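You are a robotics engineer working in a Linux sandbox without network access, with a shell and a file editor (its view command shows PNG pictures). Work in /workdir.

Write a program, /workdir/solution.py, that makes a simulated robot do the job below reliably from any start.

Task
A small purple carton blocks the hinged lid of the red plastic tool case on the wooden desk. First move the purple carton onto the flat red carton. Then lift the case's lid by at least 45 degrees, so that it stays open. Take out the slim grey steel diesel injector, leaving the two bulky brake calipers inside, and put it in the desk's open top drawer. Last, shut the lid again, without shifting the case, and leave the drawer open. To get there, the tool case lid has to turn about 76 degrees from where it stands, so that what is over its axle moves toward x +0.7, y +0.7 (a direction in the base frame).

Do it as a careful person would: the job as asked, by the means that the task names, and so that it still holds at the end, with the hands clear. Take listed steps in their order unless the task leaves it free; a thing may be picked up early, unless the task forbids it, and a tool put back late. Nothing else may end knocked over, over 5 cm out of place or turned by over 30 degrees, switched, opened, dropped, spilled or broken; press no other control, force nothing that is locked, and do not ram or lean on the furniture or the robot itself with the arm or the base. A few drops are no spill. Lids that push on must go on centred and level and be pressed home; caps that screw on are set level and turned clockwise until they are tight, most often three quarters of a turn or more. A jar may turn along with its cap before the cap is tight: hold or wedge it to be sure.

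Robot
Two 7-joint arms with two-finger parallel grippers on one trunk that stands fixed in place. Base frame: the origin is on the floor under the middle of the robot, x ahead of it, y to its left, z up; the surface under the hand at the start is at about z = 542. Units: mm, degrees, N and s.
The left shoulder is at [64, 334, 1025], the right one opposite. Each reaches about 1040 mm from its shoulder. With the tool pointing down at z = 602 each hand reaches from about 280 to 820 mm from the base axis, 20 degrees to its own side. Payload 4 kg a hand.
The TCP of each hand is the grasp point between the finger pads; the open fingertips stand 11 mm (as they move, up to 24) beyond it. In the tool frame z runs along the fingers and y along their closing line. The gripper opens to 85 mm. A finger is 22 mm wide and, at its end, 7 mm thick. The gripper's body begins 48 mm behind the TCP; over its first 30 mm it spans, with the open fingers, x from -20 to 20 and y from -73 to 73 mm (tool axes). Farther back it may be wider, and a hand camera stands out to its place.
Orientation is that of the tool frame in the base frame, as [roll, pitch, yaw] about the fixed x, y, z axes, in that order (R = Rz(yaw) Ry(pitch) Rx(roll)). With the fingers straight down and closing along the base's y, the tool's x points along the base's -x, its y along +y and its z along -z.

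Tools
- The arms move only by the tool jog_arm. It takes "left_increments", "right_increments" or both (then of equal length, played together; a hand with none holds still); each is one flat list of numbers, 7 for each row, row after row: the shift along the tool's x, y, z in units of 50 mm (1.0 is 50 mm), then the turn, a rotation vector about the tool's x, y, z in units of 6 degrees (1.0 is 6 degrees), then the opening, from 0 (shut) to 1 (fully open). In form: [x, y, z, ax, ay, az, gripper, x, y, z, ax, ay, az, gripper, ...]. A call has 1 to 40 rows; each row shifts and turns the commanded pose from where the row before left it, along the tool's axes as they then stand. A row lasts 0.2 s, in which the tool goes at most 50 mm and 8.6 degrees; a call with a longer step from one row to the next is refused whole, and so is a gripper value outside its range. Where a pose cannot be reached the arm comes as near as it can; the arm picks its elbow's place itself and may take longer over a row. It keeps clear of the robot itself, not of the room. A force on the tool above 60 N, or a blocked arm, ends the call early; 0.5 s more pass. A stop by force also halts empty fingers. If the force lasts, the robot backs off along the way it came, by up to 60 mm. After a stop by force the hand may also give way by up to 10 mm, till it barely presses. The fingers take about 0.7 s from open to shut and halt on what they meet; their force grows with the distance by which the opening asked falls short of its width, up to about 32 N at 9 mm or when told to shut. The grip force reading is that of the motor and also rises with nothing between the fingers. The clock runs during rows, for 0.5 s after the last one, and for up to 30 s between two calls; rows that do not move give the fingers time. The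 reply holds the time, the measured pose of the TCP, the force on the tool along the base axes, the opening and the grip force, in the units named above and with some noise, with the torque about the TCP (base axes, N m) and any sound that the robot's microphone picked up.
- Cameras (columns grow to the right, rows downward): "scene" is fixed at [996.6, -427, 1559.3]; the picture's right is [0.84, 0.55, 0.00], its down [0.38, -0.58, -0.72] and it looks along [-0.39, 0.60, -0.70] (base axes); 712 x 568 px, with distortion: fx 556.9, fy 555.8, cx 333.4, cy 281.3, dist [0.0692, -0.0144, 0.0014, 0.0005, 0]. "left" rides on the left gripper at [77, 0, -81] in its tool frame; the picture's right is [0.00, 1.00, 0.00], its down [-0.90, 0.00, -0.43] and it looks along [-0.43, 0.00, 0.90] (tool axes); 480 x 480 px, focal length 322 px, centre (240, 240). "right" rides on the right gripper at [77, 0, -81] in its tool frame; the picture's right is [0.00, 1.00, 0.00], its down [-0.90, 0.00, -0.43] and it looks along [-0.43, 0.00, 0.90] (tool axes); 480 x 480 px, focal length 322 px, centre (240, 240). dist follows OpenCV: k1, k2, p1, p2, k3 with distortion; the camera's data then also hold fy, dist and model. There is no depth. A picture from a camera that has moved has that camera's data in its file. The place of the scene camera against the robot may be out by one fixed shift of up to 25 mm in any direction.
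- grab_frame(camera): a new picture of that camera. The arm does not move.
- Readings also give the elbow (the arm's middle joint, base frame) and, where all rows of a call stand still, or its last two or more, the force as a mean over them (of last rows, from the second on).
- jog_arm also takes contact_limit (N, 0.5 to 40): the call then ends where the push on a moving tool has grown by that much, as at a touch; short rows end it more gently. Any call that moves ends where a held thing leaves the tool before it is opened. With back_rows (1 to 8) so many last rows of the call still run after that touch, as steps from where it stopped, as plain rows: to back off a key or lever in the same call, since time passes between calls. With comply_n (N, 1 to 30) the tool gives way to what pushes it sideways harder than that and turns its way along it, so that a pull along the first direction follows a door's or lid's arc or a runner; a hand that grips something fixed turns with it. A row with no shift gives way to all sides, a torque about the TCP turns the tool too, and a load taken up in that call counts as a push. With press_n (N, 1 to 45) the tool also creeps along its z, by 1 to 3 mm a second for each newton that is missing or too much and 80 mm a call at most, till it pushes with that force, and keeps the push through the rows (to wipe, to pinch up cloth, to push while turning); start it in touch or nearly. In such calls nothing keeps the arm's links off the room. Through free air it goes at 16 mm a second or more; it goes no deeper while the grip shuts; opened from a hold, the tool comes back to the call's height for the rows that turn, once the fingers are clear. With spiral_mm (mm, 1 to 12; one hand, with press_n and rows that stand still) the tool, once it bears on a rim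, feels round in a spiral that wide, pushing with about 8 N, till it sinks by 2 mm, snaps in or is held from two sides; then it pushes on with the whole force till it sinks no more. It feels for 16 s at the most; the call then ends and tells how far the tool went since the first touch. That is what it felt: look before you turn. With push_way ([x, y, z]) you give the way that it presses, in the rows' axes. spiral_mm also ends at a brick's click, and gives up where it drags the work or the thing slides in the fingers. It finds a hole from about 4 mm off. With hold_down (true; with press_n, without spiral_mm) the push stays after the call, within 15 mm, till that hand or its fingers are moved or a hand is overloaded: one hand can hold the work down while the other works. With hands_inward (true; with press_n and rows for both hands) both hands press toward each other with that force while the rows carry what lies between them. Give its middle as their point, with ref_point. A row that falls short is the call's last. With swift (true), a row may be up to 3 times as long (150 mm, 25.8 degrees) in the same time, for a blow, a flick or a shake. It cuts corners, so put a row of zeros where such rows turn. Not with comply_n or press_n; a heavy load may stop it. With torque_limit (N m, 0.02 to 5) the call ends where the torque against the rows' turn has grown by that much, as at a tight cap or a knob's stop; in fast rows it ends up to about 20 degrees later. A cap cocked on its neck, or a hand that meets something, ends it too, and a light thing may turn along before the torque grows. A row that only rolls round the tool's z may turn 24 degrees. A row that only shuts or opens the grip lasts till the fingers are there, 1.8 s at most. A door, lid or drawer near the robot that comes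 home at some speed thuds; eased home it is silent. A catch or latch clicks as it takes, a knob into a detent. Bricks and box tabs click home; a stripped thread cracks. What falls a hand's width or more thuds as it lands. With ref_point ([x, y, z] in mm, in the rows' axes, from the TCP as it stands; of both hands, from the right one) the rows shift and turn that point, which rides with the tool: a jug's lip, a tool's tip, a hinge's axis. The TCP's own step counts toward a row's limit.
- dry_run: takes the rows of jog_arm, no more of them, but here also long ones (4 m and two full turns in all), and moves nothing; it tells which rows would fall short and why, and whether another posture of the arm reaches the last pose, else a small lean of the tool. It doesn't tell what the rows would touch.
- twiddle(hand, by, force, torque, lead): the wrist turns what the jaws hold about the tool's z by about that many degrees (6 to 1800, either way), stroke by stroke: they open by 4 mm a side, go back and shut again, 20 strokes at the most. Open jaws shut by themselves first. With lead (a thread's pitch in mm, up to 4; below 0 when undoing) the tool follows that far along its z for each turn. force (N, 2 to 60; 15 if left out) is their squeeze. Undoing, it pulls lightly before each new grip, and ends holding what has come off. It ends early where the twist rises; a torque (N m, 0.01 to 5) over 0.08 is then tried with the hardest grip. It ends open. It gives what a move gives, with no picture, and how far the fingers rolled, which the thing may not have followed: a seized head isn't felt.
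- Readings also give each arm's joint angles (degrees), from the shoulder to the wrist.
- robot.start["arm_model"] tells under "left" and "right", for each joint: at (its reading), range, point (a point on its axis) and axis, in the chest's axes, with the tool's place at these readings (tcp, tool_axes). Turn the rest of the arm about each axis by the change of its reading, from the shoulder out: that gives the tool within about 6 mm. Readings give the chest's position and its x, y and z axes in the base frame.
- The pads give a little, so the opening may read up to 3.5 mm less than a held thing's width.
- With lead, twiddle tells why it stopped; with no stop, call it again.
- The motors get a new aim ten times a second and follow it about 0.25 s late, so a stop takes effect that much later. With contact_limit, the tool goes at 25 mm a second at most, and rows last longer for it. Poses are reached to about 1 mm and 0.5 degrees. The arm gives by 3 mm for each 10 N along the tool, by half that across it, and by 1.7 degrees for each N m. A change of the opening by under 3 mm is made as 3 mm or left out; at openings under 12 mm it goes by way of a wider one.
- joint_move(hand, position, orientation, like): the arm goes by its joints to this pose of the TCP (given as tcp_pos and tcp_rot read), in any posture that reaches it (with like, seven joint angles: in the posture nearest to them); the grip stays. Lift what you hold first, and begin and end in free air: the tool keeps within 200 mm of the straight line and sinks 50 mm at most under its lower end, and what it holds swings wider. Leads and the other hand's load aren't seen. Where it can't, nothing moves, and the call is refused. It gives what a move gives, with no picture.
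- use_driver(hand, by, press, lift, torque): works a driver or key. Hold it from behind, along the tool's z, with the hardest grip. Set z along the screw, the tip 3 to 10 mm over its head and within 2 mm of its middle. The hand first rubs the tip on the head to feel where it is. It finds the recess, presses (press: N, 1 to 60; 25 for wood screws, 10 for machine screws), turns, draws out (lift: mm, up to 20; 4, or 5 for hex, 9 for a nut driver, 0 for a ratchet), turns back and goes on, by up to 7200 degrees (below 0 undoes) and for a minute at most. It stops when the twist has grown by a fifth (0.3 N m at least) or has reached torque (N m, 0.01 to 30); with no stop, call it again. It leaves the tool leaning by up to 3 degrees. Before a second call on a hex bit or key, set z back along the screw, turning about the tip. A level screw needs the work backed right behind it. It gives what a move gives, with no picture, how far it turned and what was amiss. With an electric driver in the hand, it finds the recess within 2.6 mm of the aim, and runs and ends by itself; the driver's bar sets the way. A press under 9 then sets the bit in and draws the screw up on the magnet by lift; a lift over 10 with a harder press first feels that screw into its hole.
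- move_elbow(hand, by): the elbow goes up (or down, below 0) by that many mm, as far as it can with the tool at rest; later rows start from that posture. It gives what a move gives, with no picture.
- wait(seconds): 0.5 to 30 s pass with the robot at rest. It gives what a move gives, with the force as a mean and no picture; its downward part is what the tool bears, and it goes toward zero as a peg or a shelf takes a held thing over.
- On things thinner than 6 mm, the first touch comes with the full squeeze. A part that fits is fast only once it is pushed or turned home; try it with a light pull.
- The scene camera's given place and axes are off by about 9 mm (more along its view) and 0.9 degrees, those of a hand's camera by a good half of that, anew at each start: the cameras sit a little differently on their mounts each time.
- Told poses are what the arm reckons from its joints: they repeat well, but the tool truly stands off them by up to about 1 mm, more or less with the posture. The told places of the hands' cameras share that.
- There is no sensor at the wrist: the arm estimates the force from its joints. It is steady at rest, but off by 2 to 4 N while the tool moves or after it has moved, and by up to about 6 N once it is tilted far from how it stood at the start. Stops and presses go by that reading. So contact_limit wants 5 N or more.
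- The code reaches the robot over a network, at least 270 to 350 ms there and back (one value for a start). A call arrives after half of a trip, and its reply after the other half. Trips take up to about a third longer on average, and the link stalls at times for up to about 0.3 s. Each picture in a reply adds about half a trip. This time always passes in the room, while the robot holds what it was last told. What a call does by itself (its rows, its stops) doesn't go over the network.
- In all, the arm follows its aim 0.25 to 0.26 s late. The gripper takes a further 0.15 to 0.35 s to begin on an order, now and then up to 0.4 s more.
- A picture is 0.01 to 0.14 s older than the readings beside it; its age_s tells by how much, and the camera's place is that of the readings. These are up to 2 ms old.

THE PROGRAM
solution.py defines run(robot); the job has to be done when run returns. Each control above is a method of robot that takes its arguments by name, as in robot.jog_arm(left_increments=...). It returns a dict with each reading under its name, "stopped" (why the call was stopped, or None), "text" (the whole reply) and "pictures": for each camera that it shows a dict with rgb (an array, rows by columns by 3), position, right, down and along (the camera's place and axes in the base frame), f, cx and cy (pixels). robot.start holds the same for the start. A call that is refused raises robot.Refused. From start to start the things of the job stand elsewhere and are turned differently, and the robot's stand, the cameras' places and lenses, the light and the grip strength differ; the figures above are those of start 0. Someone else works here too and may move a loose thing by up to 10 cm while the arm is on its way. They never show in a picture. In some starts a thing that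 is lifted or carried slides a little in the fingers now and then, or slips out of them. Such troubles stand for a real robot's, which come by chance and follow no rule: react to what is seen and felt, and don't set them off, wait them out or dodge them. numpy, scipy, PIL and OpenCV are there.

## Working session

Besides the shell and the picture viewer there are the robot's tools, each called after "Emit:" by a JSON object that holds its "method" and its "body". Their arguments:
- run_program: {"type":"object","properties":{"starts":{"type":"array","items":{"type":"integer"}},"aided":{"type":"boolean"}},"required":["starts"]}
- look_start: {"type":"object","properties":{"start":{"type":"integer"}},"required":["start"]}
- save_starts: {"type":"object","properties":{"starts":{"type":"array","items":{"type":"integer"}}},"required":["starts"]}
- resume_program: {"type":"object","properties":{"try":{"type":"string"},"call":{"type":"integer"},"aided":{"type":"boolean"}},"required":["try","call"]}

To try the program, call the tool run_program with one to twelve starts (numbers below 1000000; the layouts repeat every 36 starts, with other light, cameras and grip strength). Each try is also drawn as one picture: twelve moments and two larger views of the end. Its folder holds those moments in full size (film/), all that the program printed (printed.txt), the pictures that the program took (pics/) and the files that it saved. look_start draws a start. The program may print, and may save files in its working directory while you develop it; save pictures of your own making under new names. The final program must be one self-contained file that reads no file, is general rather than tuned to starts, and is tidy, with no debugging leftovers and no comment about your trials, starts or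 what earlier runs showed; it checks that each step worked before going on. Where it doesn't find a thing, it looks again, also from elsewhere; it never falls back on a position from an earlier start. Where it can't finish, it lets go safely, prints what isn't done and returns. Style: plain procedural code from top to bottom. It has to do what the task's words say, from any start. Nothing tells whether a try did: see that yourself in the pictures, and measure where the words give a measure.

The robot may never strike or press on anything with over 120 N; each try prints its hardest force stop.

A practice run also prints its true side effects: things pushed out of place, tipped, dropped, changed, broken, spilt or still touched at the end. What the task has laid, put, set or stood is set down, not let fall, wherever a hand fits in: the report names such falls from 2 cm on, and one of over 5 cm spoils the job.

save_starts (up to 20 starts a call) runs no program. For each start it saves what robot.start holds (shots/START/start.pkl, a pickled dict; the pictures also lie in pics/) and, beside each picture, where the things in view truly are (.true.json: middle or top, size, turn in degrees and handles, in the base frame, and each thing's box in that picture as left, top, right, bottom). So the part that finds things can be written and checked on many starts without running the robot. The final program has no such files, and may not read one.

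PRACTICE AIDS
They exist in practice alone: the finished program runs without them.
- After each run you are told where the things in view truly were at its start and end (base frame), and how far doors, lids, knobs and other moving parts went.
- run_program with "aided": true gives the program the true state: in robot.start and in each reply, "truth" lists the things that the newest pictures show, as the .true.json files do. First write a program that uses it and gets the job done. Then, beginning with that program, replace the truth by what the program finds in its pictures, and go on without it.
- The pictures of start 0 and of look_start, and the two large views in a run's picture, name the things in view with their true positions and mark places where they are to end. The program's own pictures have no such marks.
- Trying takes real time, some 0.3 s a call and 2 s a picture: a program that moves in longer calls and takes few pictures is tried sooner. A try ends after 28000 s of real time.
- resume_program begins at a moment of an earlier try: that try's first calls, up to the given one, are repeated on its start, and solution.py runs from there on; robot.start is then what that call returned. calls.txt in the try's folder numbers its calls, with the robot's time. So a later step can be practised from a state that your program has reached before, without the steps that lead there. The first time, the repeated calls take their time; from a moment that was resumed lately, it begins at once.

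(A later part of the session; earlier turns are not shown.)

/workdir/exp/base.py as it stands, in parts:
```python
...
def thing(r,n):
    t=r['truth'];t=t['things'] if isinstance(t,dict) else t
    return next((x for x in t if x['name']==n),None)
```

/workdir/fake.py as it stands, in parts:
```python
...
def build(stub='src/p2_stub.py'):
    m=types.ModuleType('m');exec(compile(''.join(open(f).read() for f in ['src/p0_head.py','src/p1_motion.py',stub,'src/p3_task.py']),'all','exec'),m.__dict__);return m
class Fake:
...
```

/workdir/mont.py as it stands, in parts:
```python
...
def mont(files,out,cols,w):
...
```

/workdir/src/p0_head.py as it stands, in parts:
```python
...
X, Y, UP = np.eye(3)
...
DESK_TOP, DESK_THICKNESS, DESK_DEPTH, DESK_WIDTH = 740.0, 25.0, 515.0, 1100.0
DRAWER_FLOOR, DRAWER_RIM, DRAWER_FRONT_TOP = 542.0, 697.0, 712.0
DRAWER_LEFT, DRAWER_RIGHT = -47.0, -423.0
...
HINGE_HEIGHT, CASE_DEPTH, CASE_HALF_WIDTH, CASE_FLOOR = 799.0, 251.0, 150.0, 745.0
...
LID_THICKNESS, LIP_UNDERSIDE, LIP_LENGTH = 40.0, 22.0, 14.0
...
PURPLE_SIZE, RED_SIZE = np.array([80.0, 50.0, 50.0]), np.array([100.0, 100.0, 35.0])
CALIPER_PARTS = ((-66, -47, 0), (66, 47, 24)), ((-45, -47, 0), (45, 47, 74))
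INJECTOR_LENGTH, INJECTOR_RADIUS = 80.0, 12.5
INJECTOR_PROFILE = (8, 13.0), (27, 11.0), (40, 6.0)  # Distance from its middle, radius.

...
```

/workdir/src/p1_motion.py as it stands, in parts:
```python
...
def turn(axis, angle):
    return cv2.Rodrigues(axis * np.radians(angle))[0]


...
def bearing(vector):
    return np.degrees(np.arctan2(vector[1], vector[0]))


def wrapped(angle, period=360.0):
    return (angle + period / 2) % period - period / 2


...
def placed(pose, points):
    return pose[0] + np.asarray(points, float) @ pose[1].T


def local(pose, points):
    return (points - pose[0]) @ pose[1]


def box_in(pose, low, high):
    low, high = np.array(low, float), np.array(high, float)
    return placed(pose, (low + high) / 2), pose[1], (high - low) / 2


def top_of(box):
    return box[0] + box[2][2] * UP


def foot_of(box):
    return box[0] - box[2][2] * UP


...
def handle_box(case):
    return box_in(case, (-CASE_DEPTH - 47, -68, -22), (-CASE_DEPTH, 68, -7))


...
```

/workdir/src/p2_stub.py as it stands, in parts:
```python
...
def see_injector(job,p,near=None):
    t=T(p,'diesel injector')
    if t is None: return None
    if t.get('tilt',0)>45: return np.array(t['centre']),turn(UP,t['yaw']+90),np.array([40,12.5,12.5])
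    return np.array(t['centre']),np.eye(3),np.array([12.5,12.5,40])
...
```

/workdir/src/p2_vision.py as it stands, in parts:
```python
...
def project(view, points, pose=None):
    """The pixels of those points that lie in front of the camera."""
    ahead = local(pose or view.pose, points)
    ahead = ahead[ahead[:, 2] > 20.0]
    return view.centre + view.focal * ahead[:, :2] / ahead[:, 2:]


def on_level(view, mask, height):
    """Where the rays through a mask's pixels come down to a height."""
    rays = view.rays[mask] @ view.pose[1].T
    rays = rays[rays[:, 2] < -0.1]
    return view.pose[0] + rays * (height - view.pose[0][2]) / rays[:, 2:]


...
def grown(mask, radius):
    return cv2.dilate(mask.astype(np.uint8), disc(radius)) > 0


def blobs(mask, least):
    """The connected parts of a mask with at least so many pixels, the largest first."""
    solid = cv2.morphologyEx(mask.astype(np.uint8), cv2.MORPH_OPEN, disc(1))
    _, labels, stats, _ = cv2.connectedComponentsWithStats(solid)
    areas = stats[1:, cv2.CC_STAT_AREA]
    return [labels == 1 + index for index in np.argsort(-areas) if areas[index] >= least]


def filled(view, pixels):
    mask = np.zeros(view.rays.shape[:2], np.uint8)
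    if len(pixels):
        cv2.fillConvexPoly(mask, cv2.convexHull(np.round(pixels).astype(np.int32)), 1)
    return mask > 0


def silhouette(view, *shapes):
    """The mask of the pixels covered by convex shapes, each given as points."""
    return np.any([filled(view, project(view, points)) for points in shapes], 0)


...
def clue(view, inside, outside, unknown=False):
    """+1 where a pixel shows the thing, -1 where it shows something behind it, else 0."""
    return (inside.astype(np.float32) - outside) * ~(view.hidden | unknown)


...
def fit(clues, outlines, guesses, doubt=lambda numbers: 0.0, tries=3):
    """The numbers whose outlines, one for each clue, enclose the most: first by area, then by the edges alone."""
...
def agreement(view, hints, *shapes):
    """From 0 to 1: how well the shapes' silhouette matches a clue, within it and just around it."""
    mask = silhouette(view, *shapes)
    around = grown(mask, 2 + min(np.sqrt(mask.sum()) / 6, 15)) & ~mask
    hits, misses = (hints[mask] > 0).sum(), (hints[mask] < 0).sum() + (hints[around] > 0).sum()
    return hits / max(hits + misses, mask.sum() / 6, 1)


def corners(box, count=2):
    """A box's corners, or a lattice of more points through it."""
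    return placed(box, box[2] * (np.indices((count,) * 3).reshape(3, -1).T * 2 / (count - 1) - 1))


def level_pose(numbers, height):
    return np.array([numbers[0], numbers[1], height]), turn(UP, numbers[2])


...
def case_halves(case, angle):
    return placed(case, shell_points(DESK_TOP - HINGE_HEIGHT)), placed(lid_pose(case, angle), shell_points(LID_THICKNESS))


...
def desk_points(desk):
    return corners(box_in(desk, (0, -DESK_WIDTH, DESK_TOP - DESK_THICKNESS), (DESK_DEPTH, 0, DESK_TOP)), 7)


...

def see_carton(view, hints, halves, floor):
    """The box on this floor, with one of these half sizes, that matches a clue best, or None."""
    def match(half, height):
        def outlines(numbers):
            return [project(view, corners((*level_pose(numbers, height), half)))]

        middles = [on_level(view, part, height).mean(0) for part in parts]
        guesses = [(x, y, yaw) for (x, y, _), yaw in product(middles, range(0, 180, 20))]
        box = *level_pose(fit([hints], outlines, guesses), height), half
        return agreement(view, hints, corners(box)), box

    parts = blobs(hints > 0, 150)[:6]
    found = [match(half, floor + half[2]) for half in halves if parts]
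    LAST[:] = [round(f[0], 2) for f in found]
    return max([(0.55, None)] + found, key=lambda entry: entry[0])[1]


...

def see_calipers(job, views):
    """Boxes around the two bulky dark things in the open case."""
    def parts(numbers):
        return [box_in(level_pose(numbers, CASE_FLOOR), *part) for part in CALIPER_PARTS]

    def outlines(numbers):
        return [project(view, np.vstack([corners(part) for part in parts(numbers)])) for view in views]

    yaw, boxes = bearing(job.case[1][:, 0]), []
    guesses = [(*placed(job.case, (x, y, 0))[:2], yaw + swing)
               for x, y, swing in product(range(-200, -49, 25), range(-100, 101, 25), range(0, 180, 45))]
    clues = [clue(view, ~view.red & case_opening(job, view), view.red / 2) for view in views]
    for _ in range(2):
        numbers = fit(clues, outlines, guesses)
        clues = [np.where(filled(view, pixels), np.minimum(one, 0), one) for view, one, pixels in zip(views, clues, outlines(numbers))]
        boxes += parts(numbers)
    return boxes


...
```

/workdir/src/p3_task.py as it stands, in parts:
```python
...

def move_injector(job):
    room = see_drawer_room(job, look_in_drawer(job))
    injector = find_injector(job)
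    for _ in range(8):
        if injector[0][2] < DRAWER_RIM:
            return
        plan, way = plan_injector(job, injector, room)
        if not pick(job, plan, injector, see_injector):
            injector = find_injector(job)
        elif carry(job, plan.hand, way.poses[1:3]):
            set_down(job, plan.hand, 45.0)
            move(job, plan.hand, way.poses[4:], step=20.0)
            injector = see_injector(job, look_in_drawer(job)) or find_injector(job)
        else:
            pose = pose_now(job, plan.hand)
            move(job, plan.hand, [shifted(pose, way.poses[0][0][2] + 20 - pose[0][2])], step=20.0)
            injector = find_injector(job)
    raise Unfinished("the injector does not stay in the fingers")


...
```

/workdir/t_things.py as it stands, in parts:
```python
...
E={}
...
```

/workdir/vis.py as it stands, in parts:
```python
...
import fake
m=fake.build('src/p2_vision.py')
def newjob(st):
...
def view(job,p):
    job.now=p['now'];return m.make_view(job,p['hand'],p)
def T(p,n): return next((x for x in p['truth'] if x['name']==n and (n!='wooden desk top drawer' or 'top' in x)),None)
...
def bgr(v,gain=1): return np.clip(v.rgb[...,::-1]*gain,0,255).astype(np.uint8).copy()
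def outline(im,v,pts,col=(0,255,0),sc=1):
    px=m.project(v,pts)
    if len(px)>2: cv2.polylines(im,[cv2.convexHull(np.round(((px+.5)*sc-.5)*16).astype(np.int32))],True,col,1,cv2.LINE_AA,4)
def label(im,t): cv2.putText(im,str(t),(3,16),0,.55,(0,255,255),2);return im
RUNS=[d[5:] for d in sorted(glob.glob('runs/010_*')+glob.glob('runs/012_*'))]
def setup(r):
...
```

View /tmp/m.png

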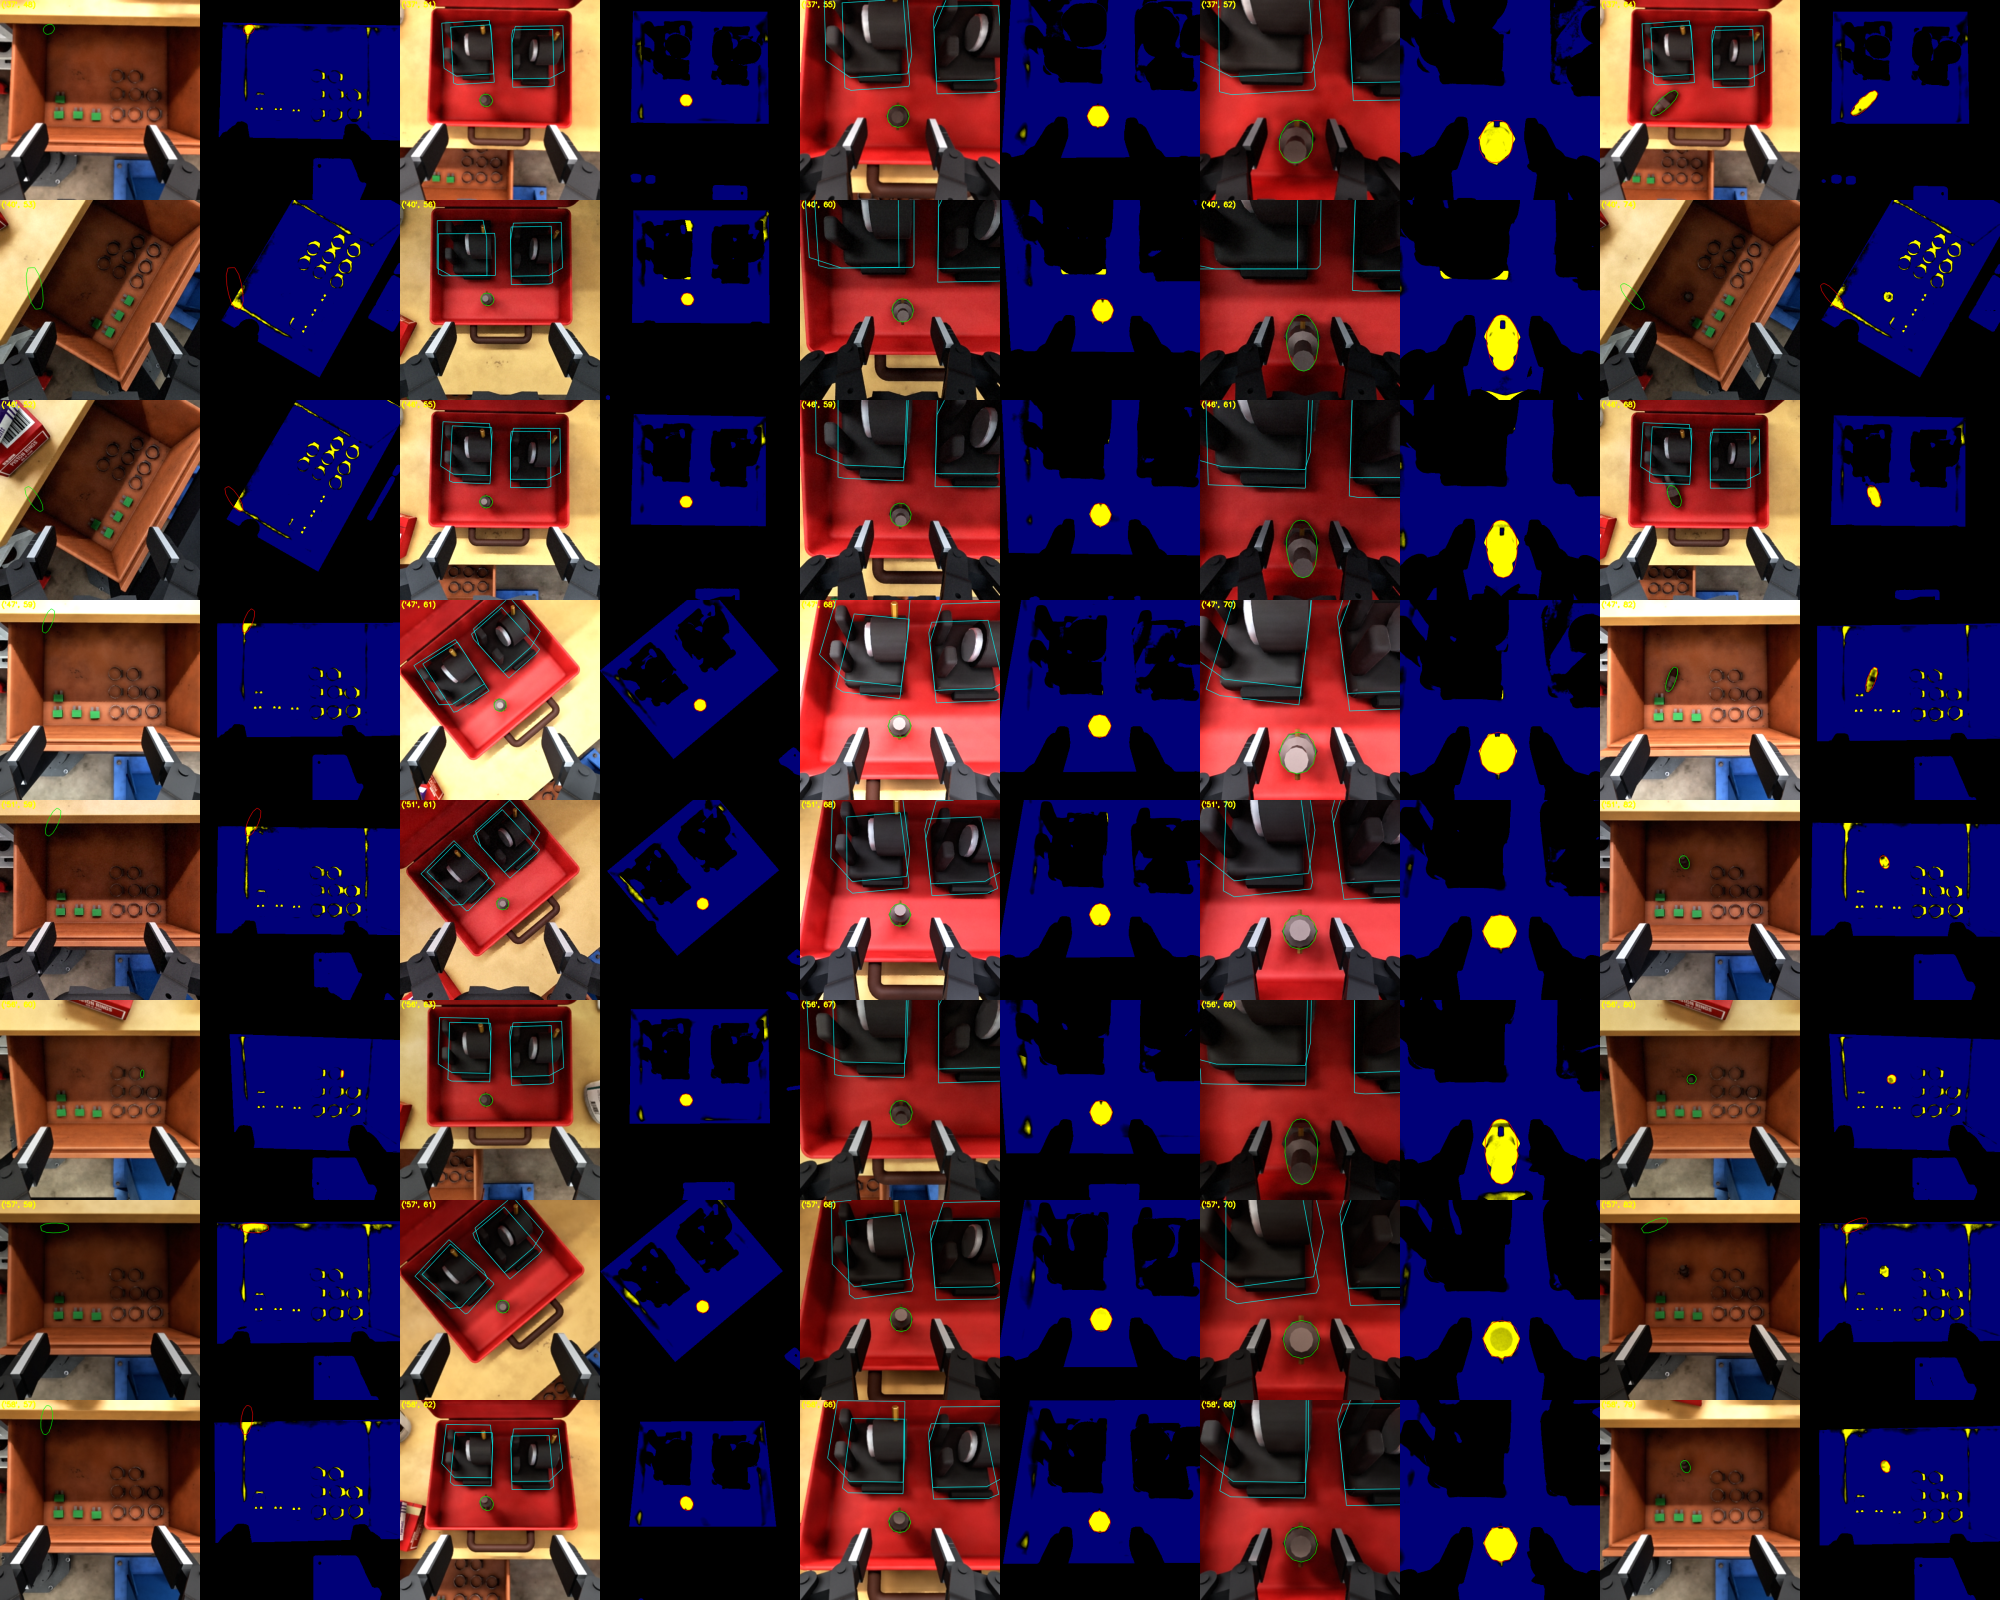

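```bash
cd /workdir && python3 - <<'E'
s=open('src/p0_head.py').read()
s=s.replace("((-66, -47, 0), (66, 47, 24)), ((-45, -47, 0), (45, 47, 74))","((-73, -30, 0), (73, 30, 14)), ((-61, -42, 0), (61, 42, 24)), ((-42, -44, 0), (42, 44, 70))")
open('src/p0_head.py','w').write(s)
s=open('src/p2_vision.py').read()
s=s.replace('''    hits, misses = (hints[mask] > 0).sum(), (hints[mask] < 0).sum() + (hints[around] > 0).sum()
''','''    hits, misses = hints[mask].clip(0).sum(), (-hints[mask]).clip(0).sum() + hints[around].clip(0).sum()
''')
s=s[:s.index("def see_carton(")]+'''def carton_points(half):
    return corners((np.zeros(3), np.eye(3), half))


def injector_points(half):
    """Points on the injector, with its length along the largest of the half sizes."""
    points = [(sign * along, *(radius * turn(UP, angle)[:2, 0]))
              for (along, radius), sign, angle in product(INJECTOR_PROFILE, (-1, 1), range(0, 360, 30))]
    return np.roll(points, half.argmax(), 1)


def see_thing(view, hints, shape, size, floor, near=None):
    """The box of the thing on this floor that matches a clue best, or None.

    A long thing may lie or stand on end; given `near`, it does as that box does.
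    """
    def match(half):
        points, height = shape(half), floor + half[2]
        middles = [on_level(view, part, height).mean(0) for part in parts]
        guesses = [(x, y, yaw) for (x, y, _), yaw in product(middles, range(0, 180, 20))]
        numbers = fit([hints], lambda numbers: [project(view, placed(level_pose(numbers, height), points))], guesses)
        pose = level_pose(numbers, height)
        return agreement(view, hints, placed(pose, points)), (*pose, half)

    parts = blobs(hints > 0, 60)[:8]
    halves = [near[2]] if near else [size / 2, size[::-1] / 2] if size[0] > size[1] else [size / 2]
    found = [match(half) for half in halves if parts]
    LAST[:] = [round(f[0], 2) for f in found]
    return max([(0.6, None)] + found, key=lambda entry: entry[0])[1]


def see_purple(job, view, near=None):
    """The purple carton, on the lid, the red carton or the desk, or None."""
    if view.purple.sum() < 300:
        return None
    floor = DESK_TOP
    lid = box_in(job.case, (-CASE_DEPTH, -CASE_HALF_WIDTH, 0), (0, CASE_HALF_WIDTH, LID_THICKNESS))
    for support in (job.red, lid):
        middle = on_level(view, view.purple, top_of(support)[2] + 0.7 * PURPLE_SIZE[2]).mean(0)
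        if np.all(np.abs(local(support, middle))[:2] < support[2][:2]):
            floor = top_of(support)[2]
    spread = on_level(view, view.purple, floor + PURPLE_SIZE[2])
    printed_sides = silhouette(view, np.vstack([spread, spread - 0.8 * PURPLE_SIZE[2] * UP]))
    return see_thing(view, clue(view, view.purple, ~printed_sides), carton_points, PURPLE_SIZE, floor, near)


def red_clue(job, view):
    covered = silhouette(view, corners(handle_box(job.case)), *case_halves(job.case, job.lid)) | view.purple
    on_desk = silhouette(view, desk_points(job.desk), desk_points(job.desk) + RED_SIZE[2] * UP)
    return clue(view, view.red & on_desk, view.wood | ~on_desk, grown(covered, 4))


def see_red(job, view):
    """The flat red carton, or None."""
    return see_thing(view, red_clue(job, view), carton_points, RED_SIZE, DESK_TOP)


def red_in_place(job, view):
    """Whether what shows of the red carton past the held purple one fits the place where it was last seen."""
    hints, mask = red_clue(job, view), silhouette(view, corners(job.red))
    misses = (hints[~grown(~mask, 8)] < 0).sum() + (hints[~grown(mask, 8)] > 0).sum()
    LAST[:] = [round(misses / mask.sum(), 3), round((hints[mask] > 0).sum() / mask.sum(), 3)]
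    return misses < 0.05 * mask.sum() + (hints[mask] > 0).sum() / 2


def case_opening(job, view):
    return silhouette(view, corners(box_in(job.case, (7 - CASE_DEPTH, 7 - CASE_HALF_WIDTH, 0), (-7, CASE_HALF_WIDTH - 7, 0)), 5))


def see_calipers(job, view):
    """Boxes around the two bulky dark things in the open case."""
    def parts(numbers):
        return [box_in(level_pose(numbers, CASE_FLOOR), *part) for part in CALIPER_PARTS]

    def outlines(numbers):
        return [project(view, np.vstack([corners(part) for part in parts(numbers)]))]

    opening, yaw, boxes = case_opening(job, view), bearing(job.case[1][:, 0]), []
    guesses = [(*placed(job.case, (x, y, 0))[:2], yaw + swing)
               for x, y, swing in product(range(-200, -49, 25), range(-100, 101, 25), range(0, 180, 45))]
    grey = view.rgb[..., 0] < 1.5 * view.rgb[..., 1] + 4
    hints = clue(view, grey, ~grey / 2, ~opening)
    for _ in range(2):
        numbers = fit([hints], outlines, guesses, tries=6)
        hints[filled(view, *outlines(numbers))] = -0.5
        boxes += parts(numbers)
    return boxes


def dull_clue(view, floor):
    """Positive for small things that have less colour than the floor around them, which lies at this height."""
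    chroma = cv2.GaussianBlur(view.rgb[..., 0] - view.rgb[..., 2], (0, 0), 0.8)
    width = int(45.0 * view.focal / max(view.pose[0][2] - floor - 40.0, 80.0))
    ground = cv2.morphologyEx(chroma, cv2.MORPH_CLOSE, np.ones((width | 1,) * 2, np.uint8))
    return np.clip(2.75 - 5 * chroma / np.maximum(ground, 1), -1, 1) * ((ground > 10) & ~view.hidden)


def drawer_floor(job, view):
    """The mask of the drawer's floor as far as it shows."""
    floor, rim = (corners(box_in(job.desk, (-job.drawer_out, DRAWER_RIGHT, height), (150, DRAWER_LEFT, height)), 5)
                  for height in (DRAWER_FLOOR + 20, DRAWER_RIM))
    return silhouette(view, floor) & silhouette(view, rim) & ~grown(silhouette(view, desk_points(job.desk)), 4)


def injector_clue(job, view, floor):
    """The clue to the injector on one of the floors: in the case, on the desk or in the drawer."""
    if floor == CASE_FLOOR:
        clear = case_opening(job, view)
    elif floor == DESK_TOP:
        clear = silhouette(view, desk_points(job.desk)) & ~silhouette(view, *case_halves(job.case, job.lid))
    else:
        clear = drawer_floor(job, view)
    hints = dull_clue(view, floor) * clear
    others = job.calipers + [handle_box(job.case), job.red, job.purple] * (floor != CASE_FLOOR)
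    hints[grown(silhouette(view, *map(corners, others)), 4) & (hints > 0)] = 0.0
    for part in blobs(hints > 0, 30):
        around = grown(part, 8) & (hints < 0)
        (red, green, blue), ground = view.rgb[part].sum(0), view.rgb[around].sum(0) + 1.0
        if blue / red < ground[2] / ground[0] + 0.05 or green > 1.3 * red:
            hints[part] = -1.0
    return np.where(hints == 0, np.float32(-0.25), hints)


def see_injector(job, view, near=None):
    """The injector, in the case, in the drawer or on the desk, or None."""
    for floor in (CASE_FLOOR, DRAWER_FLOOR, DESK_TOP):
        found = see_thing(view, injector_clue(job, view, floor), injector_points, INJECTOR_SIZE, floor, near)
        if found:
            return found
    return None


def see_drawer_room(job, view):
    """Spots on the drawer's floor, each with its distance from the nearest wall or thing."""
    coloured = view.rgb[..., 1] > view.rgb[..., 0]
    taken = on_level(view, drawer_floor(job, view) & ((dull_clue(view, DRAWER_FLOOR) > 0.3) | coloured), DRAWER_FLOOR)
    room = []
    for x, y in product(np.arange(40 - job.drawer_out, 0, 20), np.arange(DRAWER_RIGHT + 40, DRAWER_LEFT - 39, 20)):
        spot = placed(job.desk, (x, y, DRAWER_FLOOR))
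        walls = min(x + job.drawer_out, y - DRAWER_RIGHT, DRAWER_LEFT - y)
        gaps = np.r_[np.linalg.norm(taken - spot, axis=1), [walls] * 20]
        room.append((spot, np.sort(gaps)[19]))
    return sorted(room, key=lambda entry: -entry[1])[:40]


LAST = []
'''
open('src/p2_vision.py','w').write(s)
s=open('src/p0_head.py').read()
s=s.replace("INJECTOR_LENGTH, INJECTOR_RADIUS = 80.0, 12.5\n","INJECTOR_SIZE = np.array([80.0, 25.0, 25.0])\n")
open('src/p0_head.py','w').write(s)
E
grep -n "INJECTOR_LENGTH\|INJECTOR_RADIUS" src/*.py
cat > t_inj.py <<'E'
from vis import *
import re
ims=[];E=[]
def show(v,h,n,r,p,job):
    im=label(bgr(v,1.3),(r[-2:],p['n']));c=np.dstack([np.maximum(-h,0)*120,np.maximum(h,0)*255,np.maximum(h,0)*255]).astype(np.uint8)
    for b in job.calipers: outline(im,v,m.corners(b),(255,255,0))
    if n is not None: P=m.placed(n,m.injector_points(n[2]));outline(im,v,P);outline(c,v,P,(0,0,255))
    ims.extend([im,c])
for r in sys.argv[1:] or RUNS[2:]:
    job,pics=setup(r);print('==',r);k=0
    for p in pics:
        tag=re.sub(r':\d+','',p['tag'])
        if 'move_injector' not in tag or 'calib' in tag: continue
        v=view(job,p);t0=time.time();t=T(p,'diesel injector');job.lid=p['job']['lid'];job.red=p['job']['red'];job.purple=p['job']['purple']
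        floor=m.DRAWER_FLOOR if 'drawer' in tag else m.CASE_FLOOR
        if not job.calipers and floor==m.CASE_FLOOR:
            job.calipers=m.see_calipers(job,v);print('   calipers',*[np.r_[m.local(job.case,b[0])[:2],m.wrapped(m.bearing(b[1][:,0])-m.bearing(job.case[1][:,0]),180)].round() for b in job.calipers[::3]])
        if not job.calipers:
            print('   room',*[np.r_[m.local(job.desk,s)[:2],f].round() for s,f in m.see_drawer_room(job,v)[::13]]);job.calipers=[job.red];n=m.see_injector(job,v);job.calipers=[]
        else: n=m.see_injector(job,v)
        here=t is not None and (t['centre'][2]<700)==(floor<700)
        e=np.r_[n[0]-t['centre'],m.wrapped(m.bearing(n[1][:,0])-t['yaw']-90,180)*(n[2][0]>20)/3].round(1) if here and n else None
        if e is not None: E.append(np.r_[e,max(m.LAST)])
        if here!=bool(n) or (n and (np.abs(e).max()>3.5 or max(m.LAST)<.8 or abs(m.LAST[0]-m.LAST[1])<.1)):
            print('  ',p['n'],p['hand'][0],tag[14:30],'here' if here else 'ABSENT',np.array(m.LAST),e,'%.1fs'%(time.time()-t0))
            show(v,m.injector_clue(job,v,round(m.foot_of(n)[2]) if n else floor),n,r,p,job)
print(np.percentile(E,[0,10,50,90,100],0).round(2))
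mont(ims[:40],'/tmp/m.png',8,250)
E
export OMP_NUM_THREADS=1; python3 t_things.py > /tmp/o1 & python3 t_inj.py; wait; grep -v "^==" /tmp/o1
```

```text
== 012_start37
   room [ -20. -163.  114.] [ -80. -163.   85.] [ -60. -203.   69.] [  -0. -323.   55.]
   calipers [-92. -76.   0.] [-81.  67.  -2.]
== 012_start40
   room [ -37. -163.   90.] [ -77. -183.   67.] [ -77. -203.   47.] [ -17. -303.   36.]
   calipers [-89. -73.   2.] [-80.  68.  -1.]
   60 r pick here [0.43 0.97] [ 4.2 -0.1  0.  -0. ] 0.1s
   62 r pick here [0.69 0.92] [ 4.1 -0.1  0.  -0. ] 0.2s
== 012_start46
   room [ -26. -143.   90.] [ -66. -143.   69.] [  -6. -103.   56.] [-106. -203.   39.]
   calipers [-78.  67.  -1.] [-87. -75.   1.]
   68 r find_injector>lo here [0.75 0.78] [-5.5 -6.4 18.  -0. ] 0.2s
   72 r pick here [0.8  0.75] [-7.  -0.5 -9.5 -9.9] 0.1s
   74 r pick here [0.75 0.77] [ 6.  -6.4 18.   0. ] 0.2s
   83 r find_injector>lo ABSENT [0.9  0.76] None 0.3s
   86 r find_injector>lo ABSENT [0.68 0.74] None 0.2s
   89 r find_injector>lo ABSENT [0.85 0.  ] None 0.1s
== 012_start47
   room [ -15. -163.  108.] [ -95. -183.   72.] [ -95. -143.   56.] [ -55. -383.   40.]
   59 l look_in_drawer>l ABSENT [0.86 0.69] None 0.4s
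   calipers [-79.  66.   3.] [-88. -75.  -2.]
== 012_start51
   room [ -30. -163.  101.] [ -90. -183.   72.] [-110. -183.   53.] [ -30. -383.   40.]
   calipers [-87. -73.   2.] [-78.  66.   2.]
== 012_start56
   room [  -3. -163.  101.] [ -23. -123.   76.] [  -3. -343.   57.] [ -43. -203.   49.]
   calipers [-89. -73.   0.] [-80.  69.  -1.]
== 012_start57
   room [ -23. -163.  110.] [ -83. -163.   80.] [ -63. -123.   65.] [-123. -223.   51.]
   calipers [-87. -73.   1.] [-79.  66.   2.]
== 012_start58
   room [ -20. -163.  105.] [ -80. -203.   73.] [ -60. -103.   54.] [ -60. -383.   40.]
   calipers [-89. -71.   1.] [-69.  72.  -1.]
== 012_start59
   room [ -42. -163.  107.] [ -62. -143.   79.] [-102. -163.   67.] [ -42. -103.   56.]
   calipers [-88. -74.   2.] [-79.  66.   2.]
== 012_start60
   room [ -22. -163.  105.] [ -82. -203.   79.] [-102. -223.   59.] [  -2. -303.   47.]
   61 l look_in_drawer>l ABSENT [0.62 0.63] None 0.3s
   calipers [-87. -73.   1.] [-79.  66.   1.]
== 012_start64
   room [ -17. -143.   96.] [ -97. -163.   65.] [ -57. -203.   46.] [ -97. -223.   36.]
   calipers [-86.  66.  -3.] [-94. -74.   2.]
   73 l pick here [0.49 0.95] [ 4.7 -1.8  0.   0. ] 0.2s
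   84 l look_in_drawer>l here [0.46 0.98] [ 0.4 -3.8  0.   0. ] 0.2s
== 012_start70
   room [  -2. -163.  107.] [  -2. -123.   76.] [ -42. -103.   56.] [  -2. -363.   44.]
   calipers [-81.  65.   4.] [-90. -76.  -1.]
[[-7.   -6.4  -9.5  -9.9   0.77]
 [-1.62 -1.64 -0.5   0.    0.92]
 [ 0.2   0.    0.    0.    0.96]
 [ 2.16  1.32  0.    0.3   0.98]
 [ 6.    3.4  18.    0.7   0.99]]
   120 l lid [3.14077007] [1] 0.0s [[136. 413.]]
   12 r purple [ 27.4  24.7   0.  -71.9] [0.86 0.84] 0.2s [[525. -34.]]
   10 r red [-1.   4.8  0.5  0.4] [0.95] 0.2s [[ 36. 283.]]
   46 r lid [3.25401004] [1] 0.0s [[148. 434.]]
   93 r lid [3.17673861] [1] 0.0s [[150. 435.]]
   16 r near [-0.6  4.3  0.   0.5] [0.98] 0.1s [[231. 295.]]
   18 r near [-1.1  4.5  0.   0.2] [0.99] 0.1s [[225. 324.]]
   29 l near [-3.2  2.6  0.   0.4] [0.98] 0.1s [[262. 309.]]
   46 l purple [-0.2  3.2 -0.5  0.3] [0.98 0.79] 0.3s [[245. 175.]]
   26 l near [17.  18.5  0.  89.7] [0.97] 0.1s [[408. 340.]]
   36 l near [1.1 3.2 0.  0.6] [0.97] 0.1s [[233. 294.]]
   31 l red [-4.5 -1.1  0.5 -0.6] [1.] 0.3s [[-13. 375.]]
purple 46 [-0.1   0.   -0.5   0.05] [1.85 2.3  0.5  0.9 ] [27.4 24.7  0.5 71.9]
red 53 [0.1 0.  0.5 0. ] [2.08 1.7  0.5  0.8 ] [4.5 4.8 0.5 1.5]
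inplace 30 [0.   0.08 0.  ] [0.03 0.18 0.  ] [0.08 0.35 0.  ]
lid 56 [0.] [2.65] [3.25]
near 27 [0.1 1.1 0.  0.2] [2.3  3.64 0.   0.98] [17.  18.5  0.  89.7]
```

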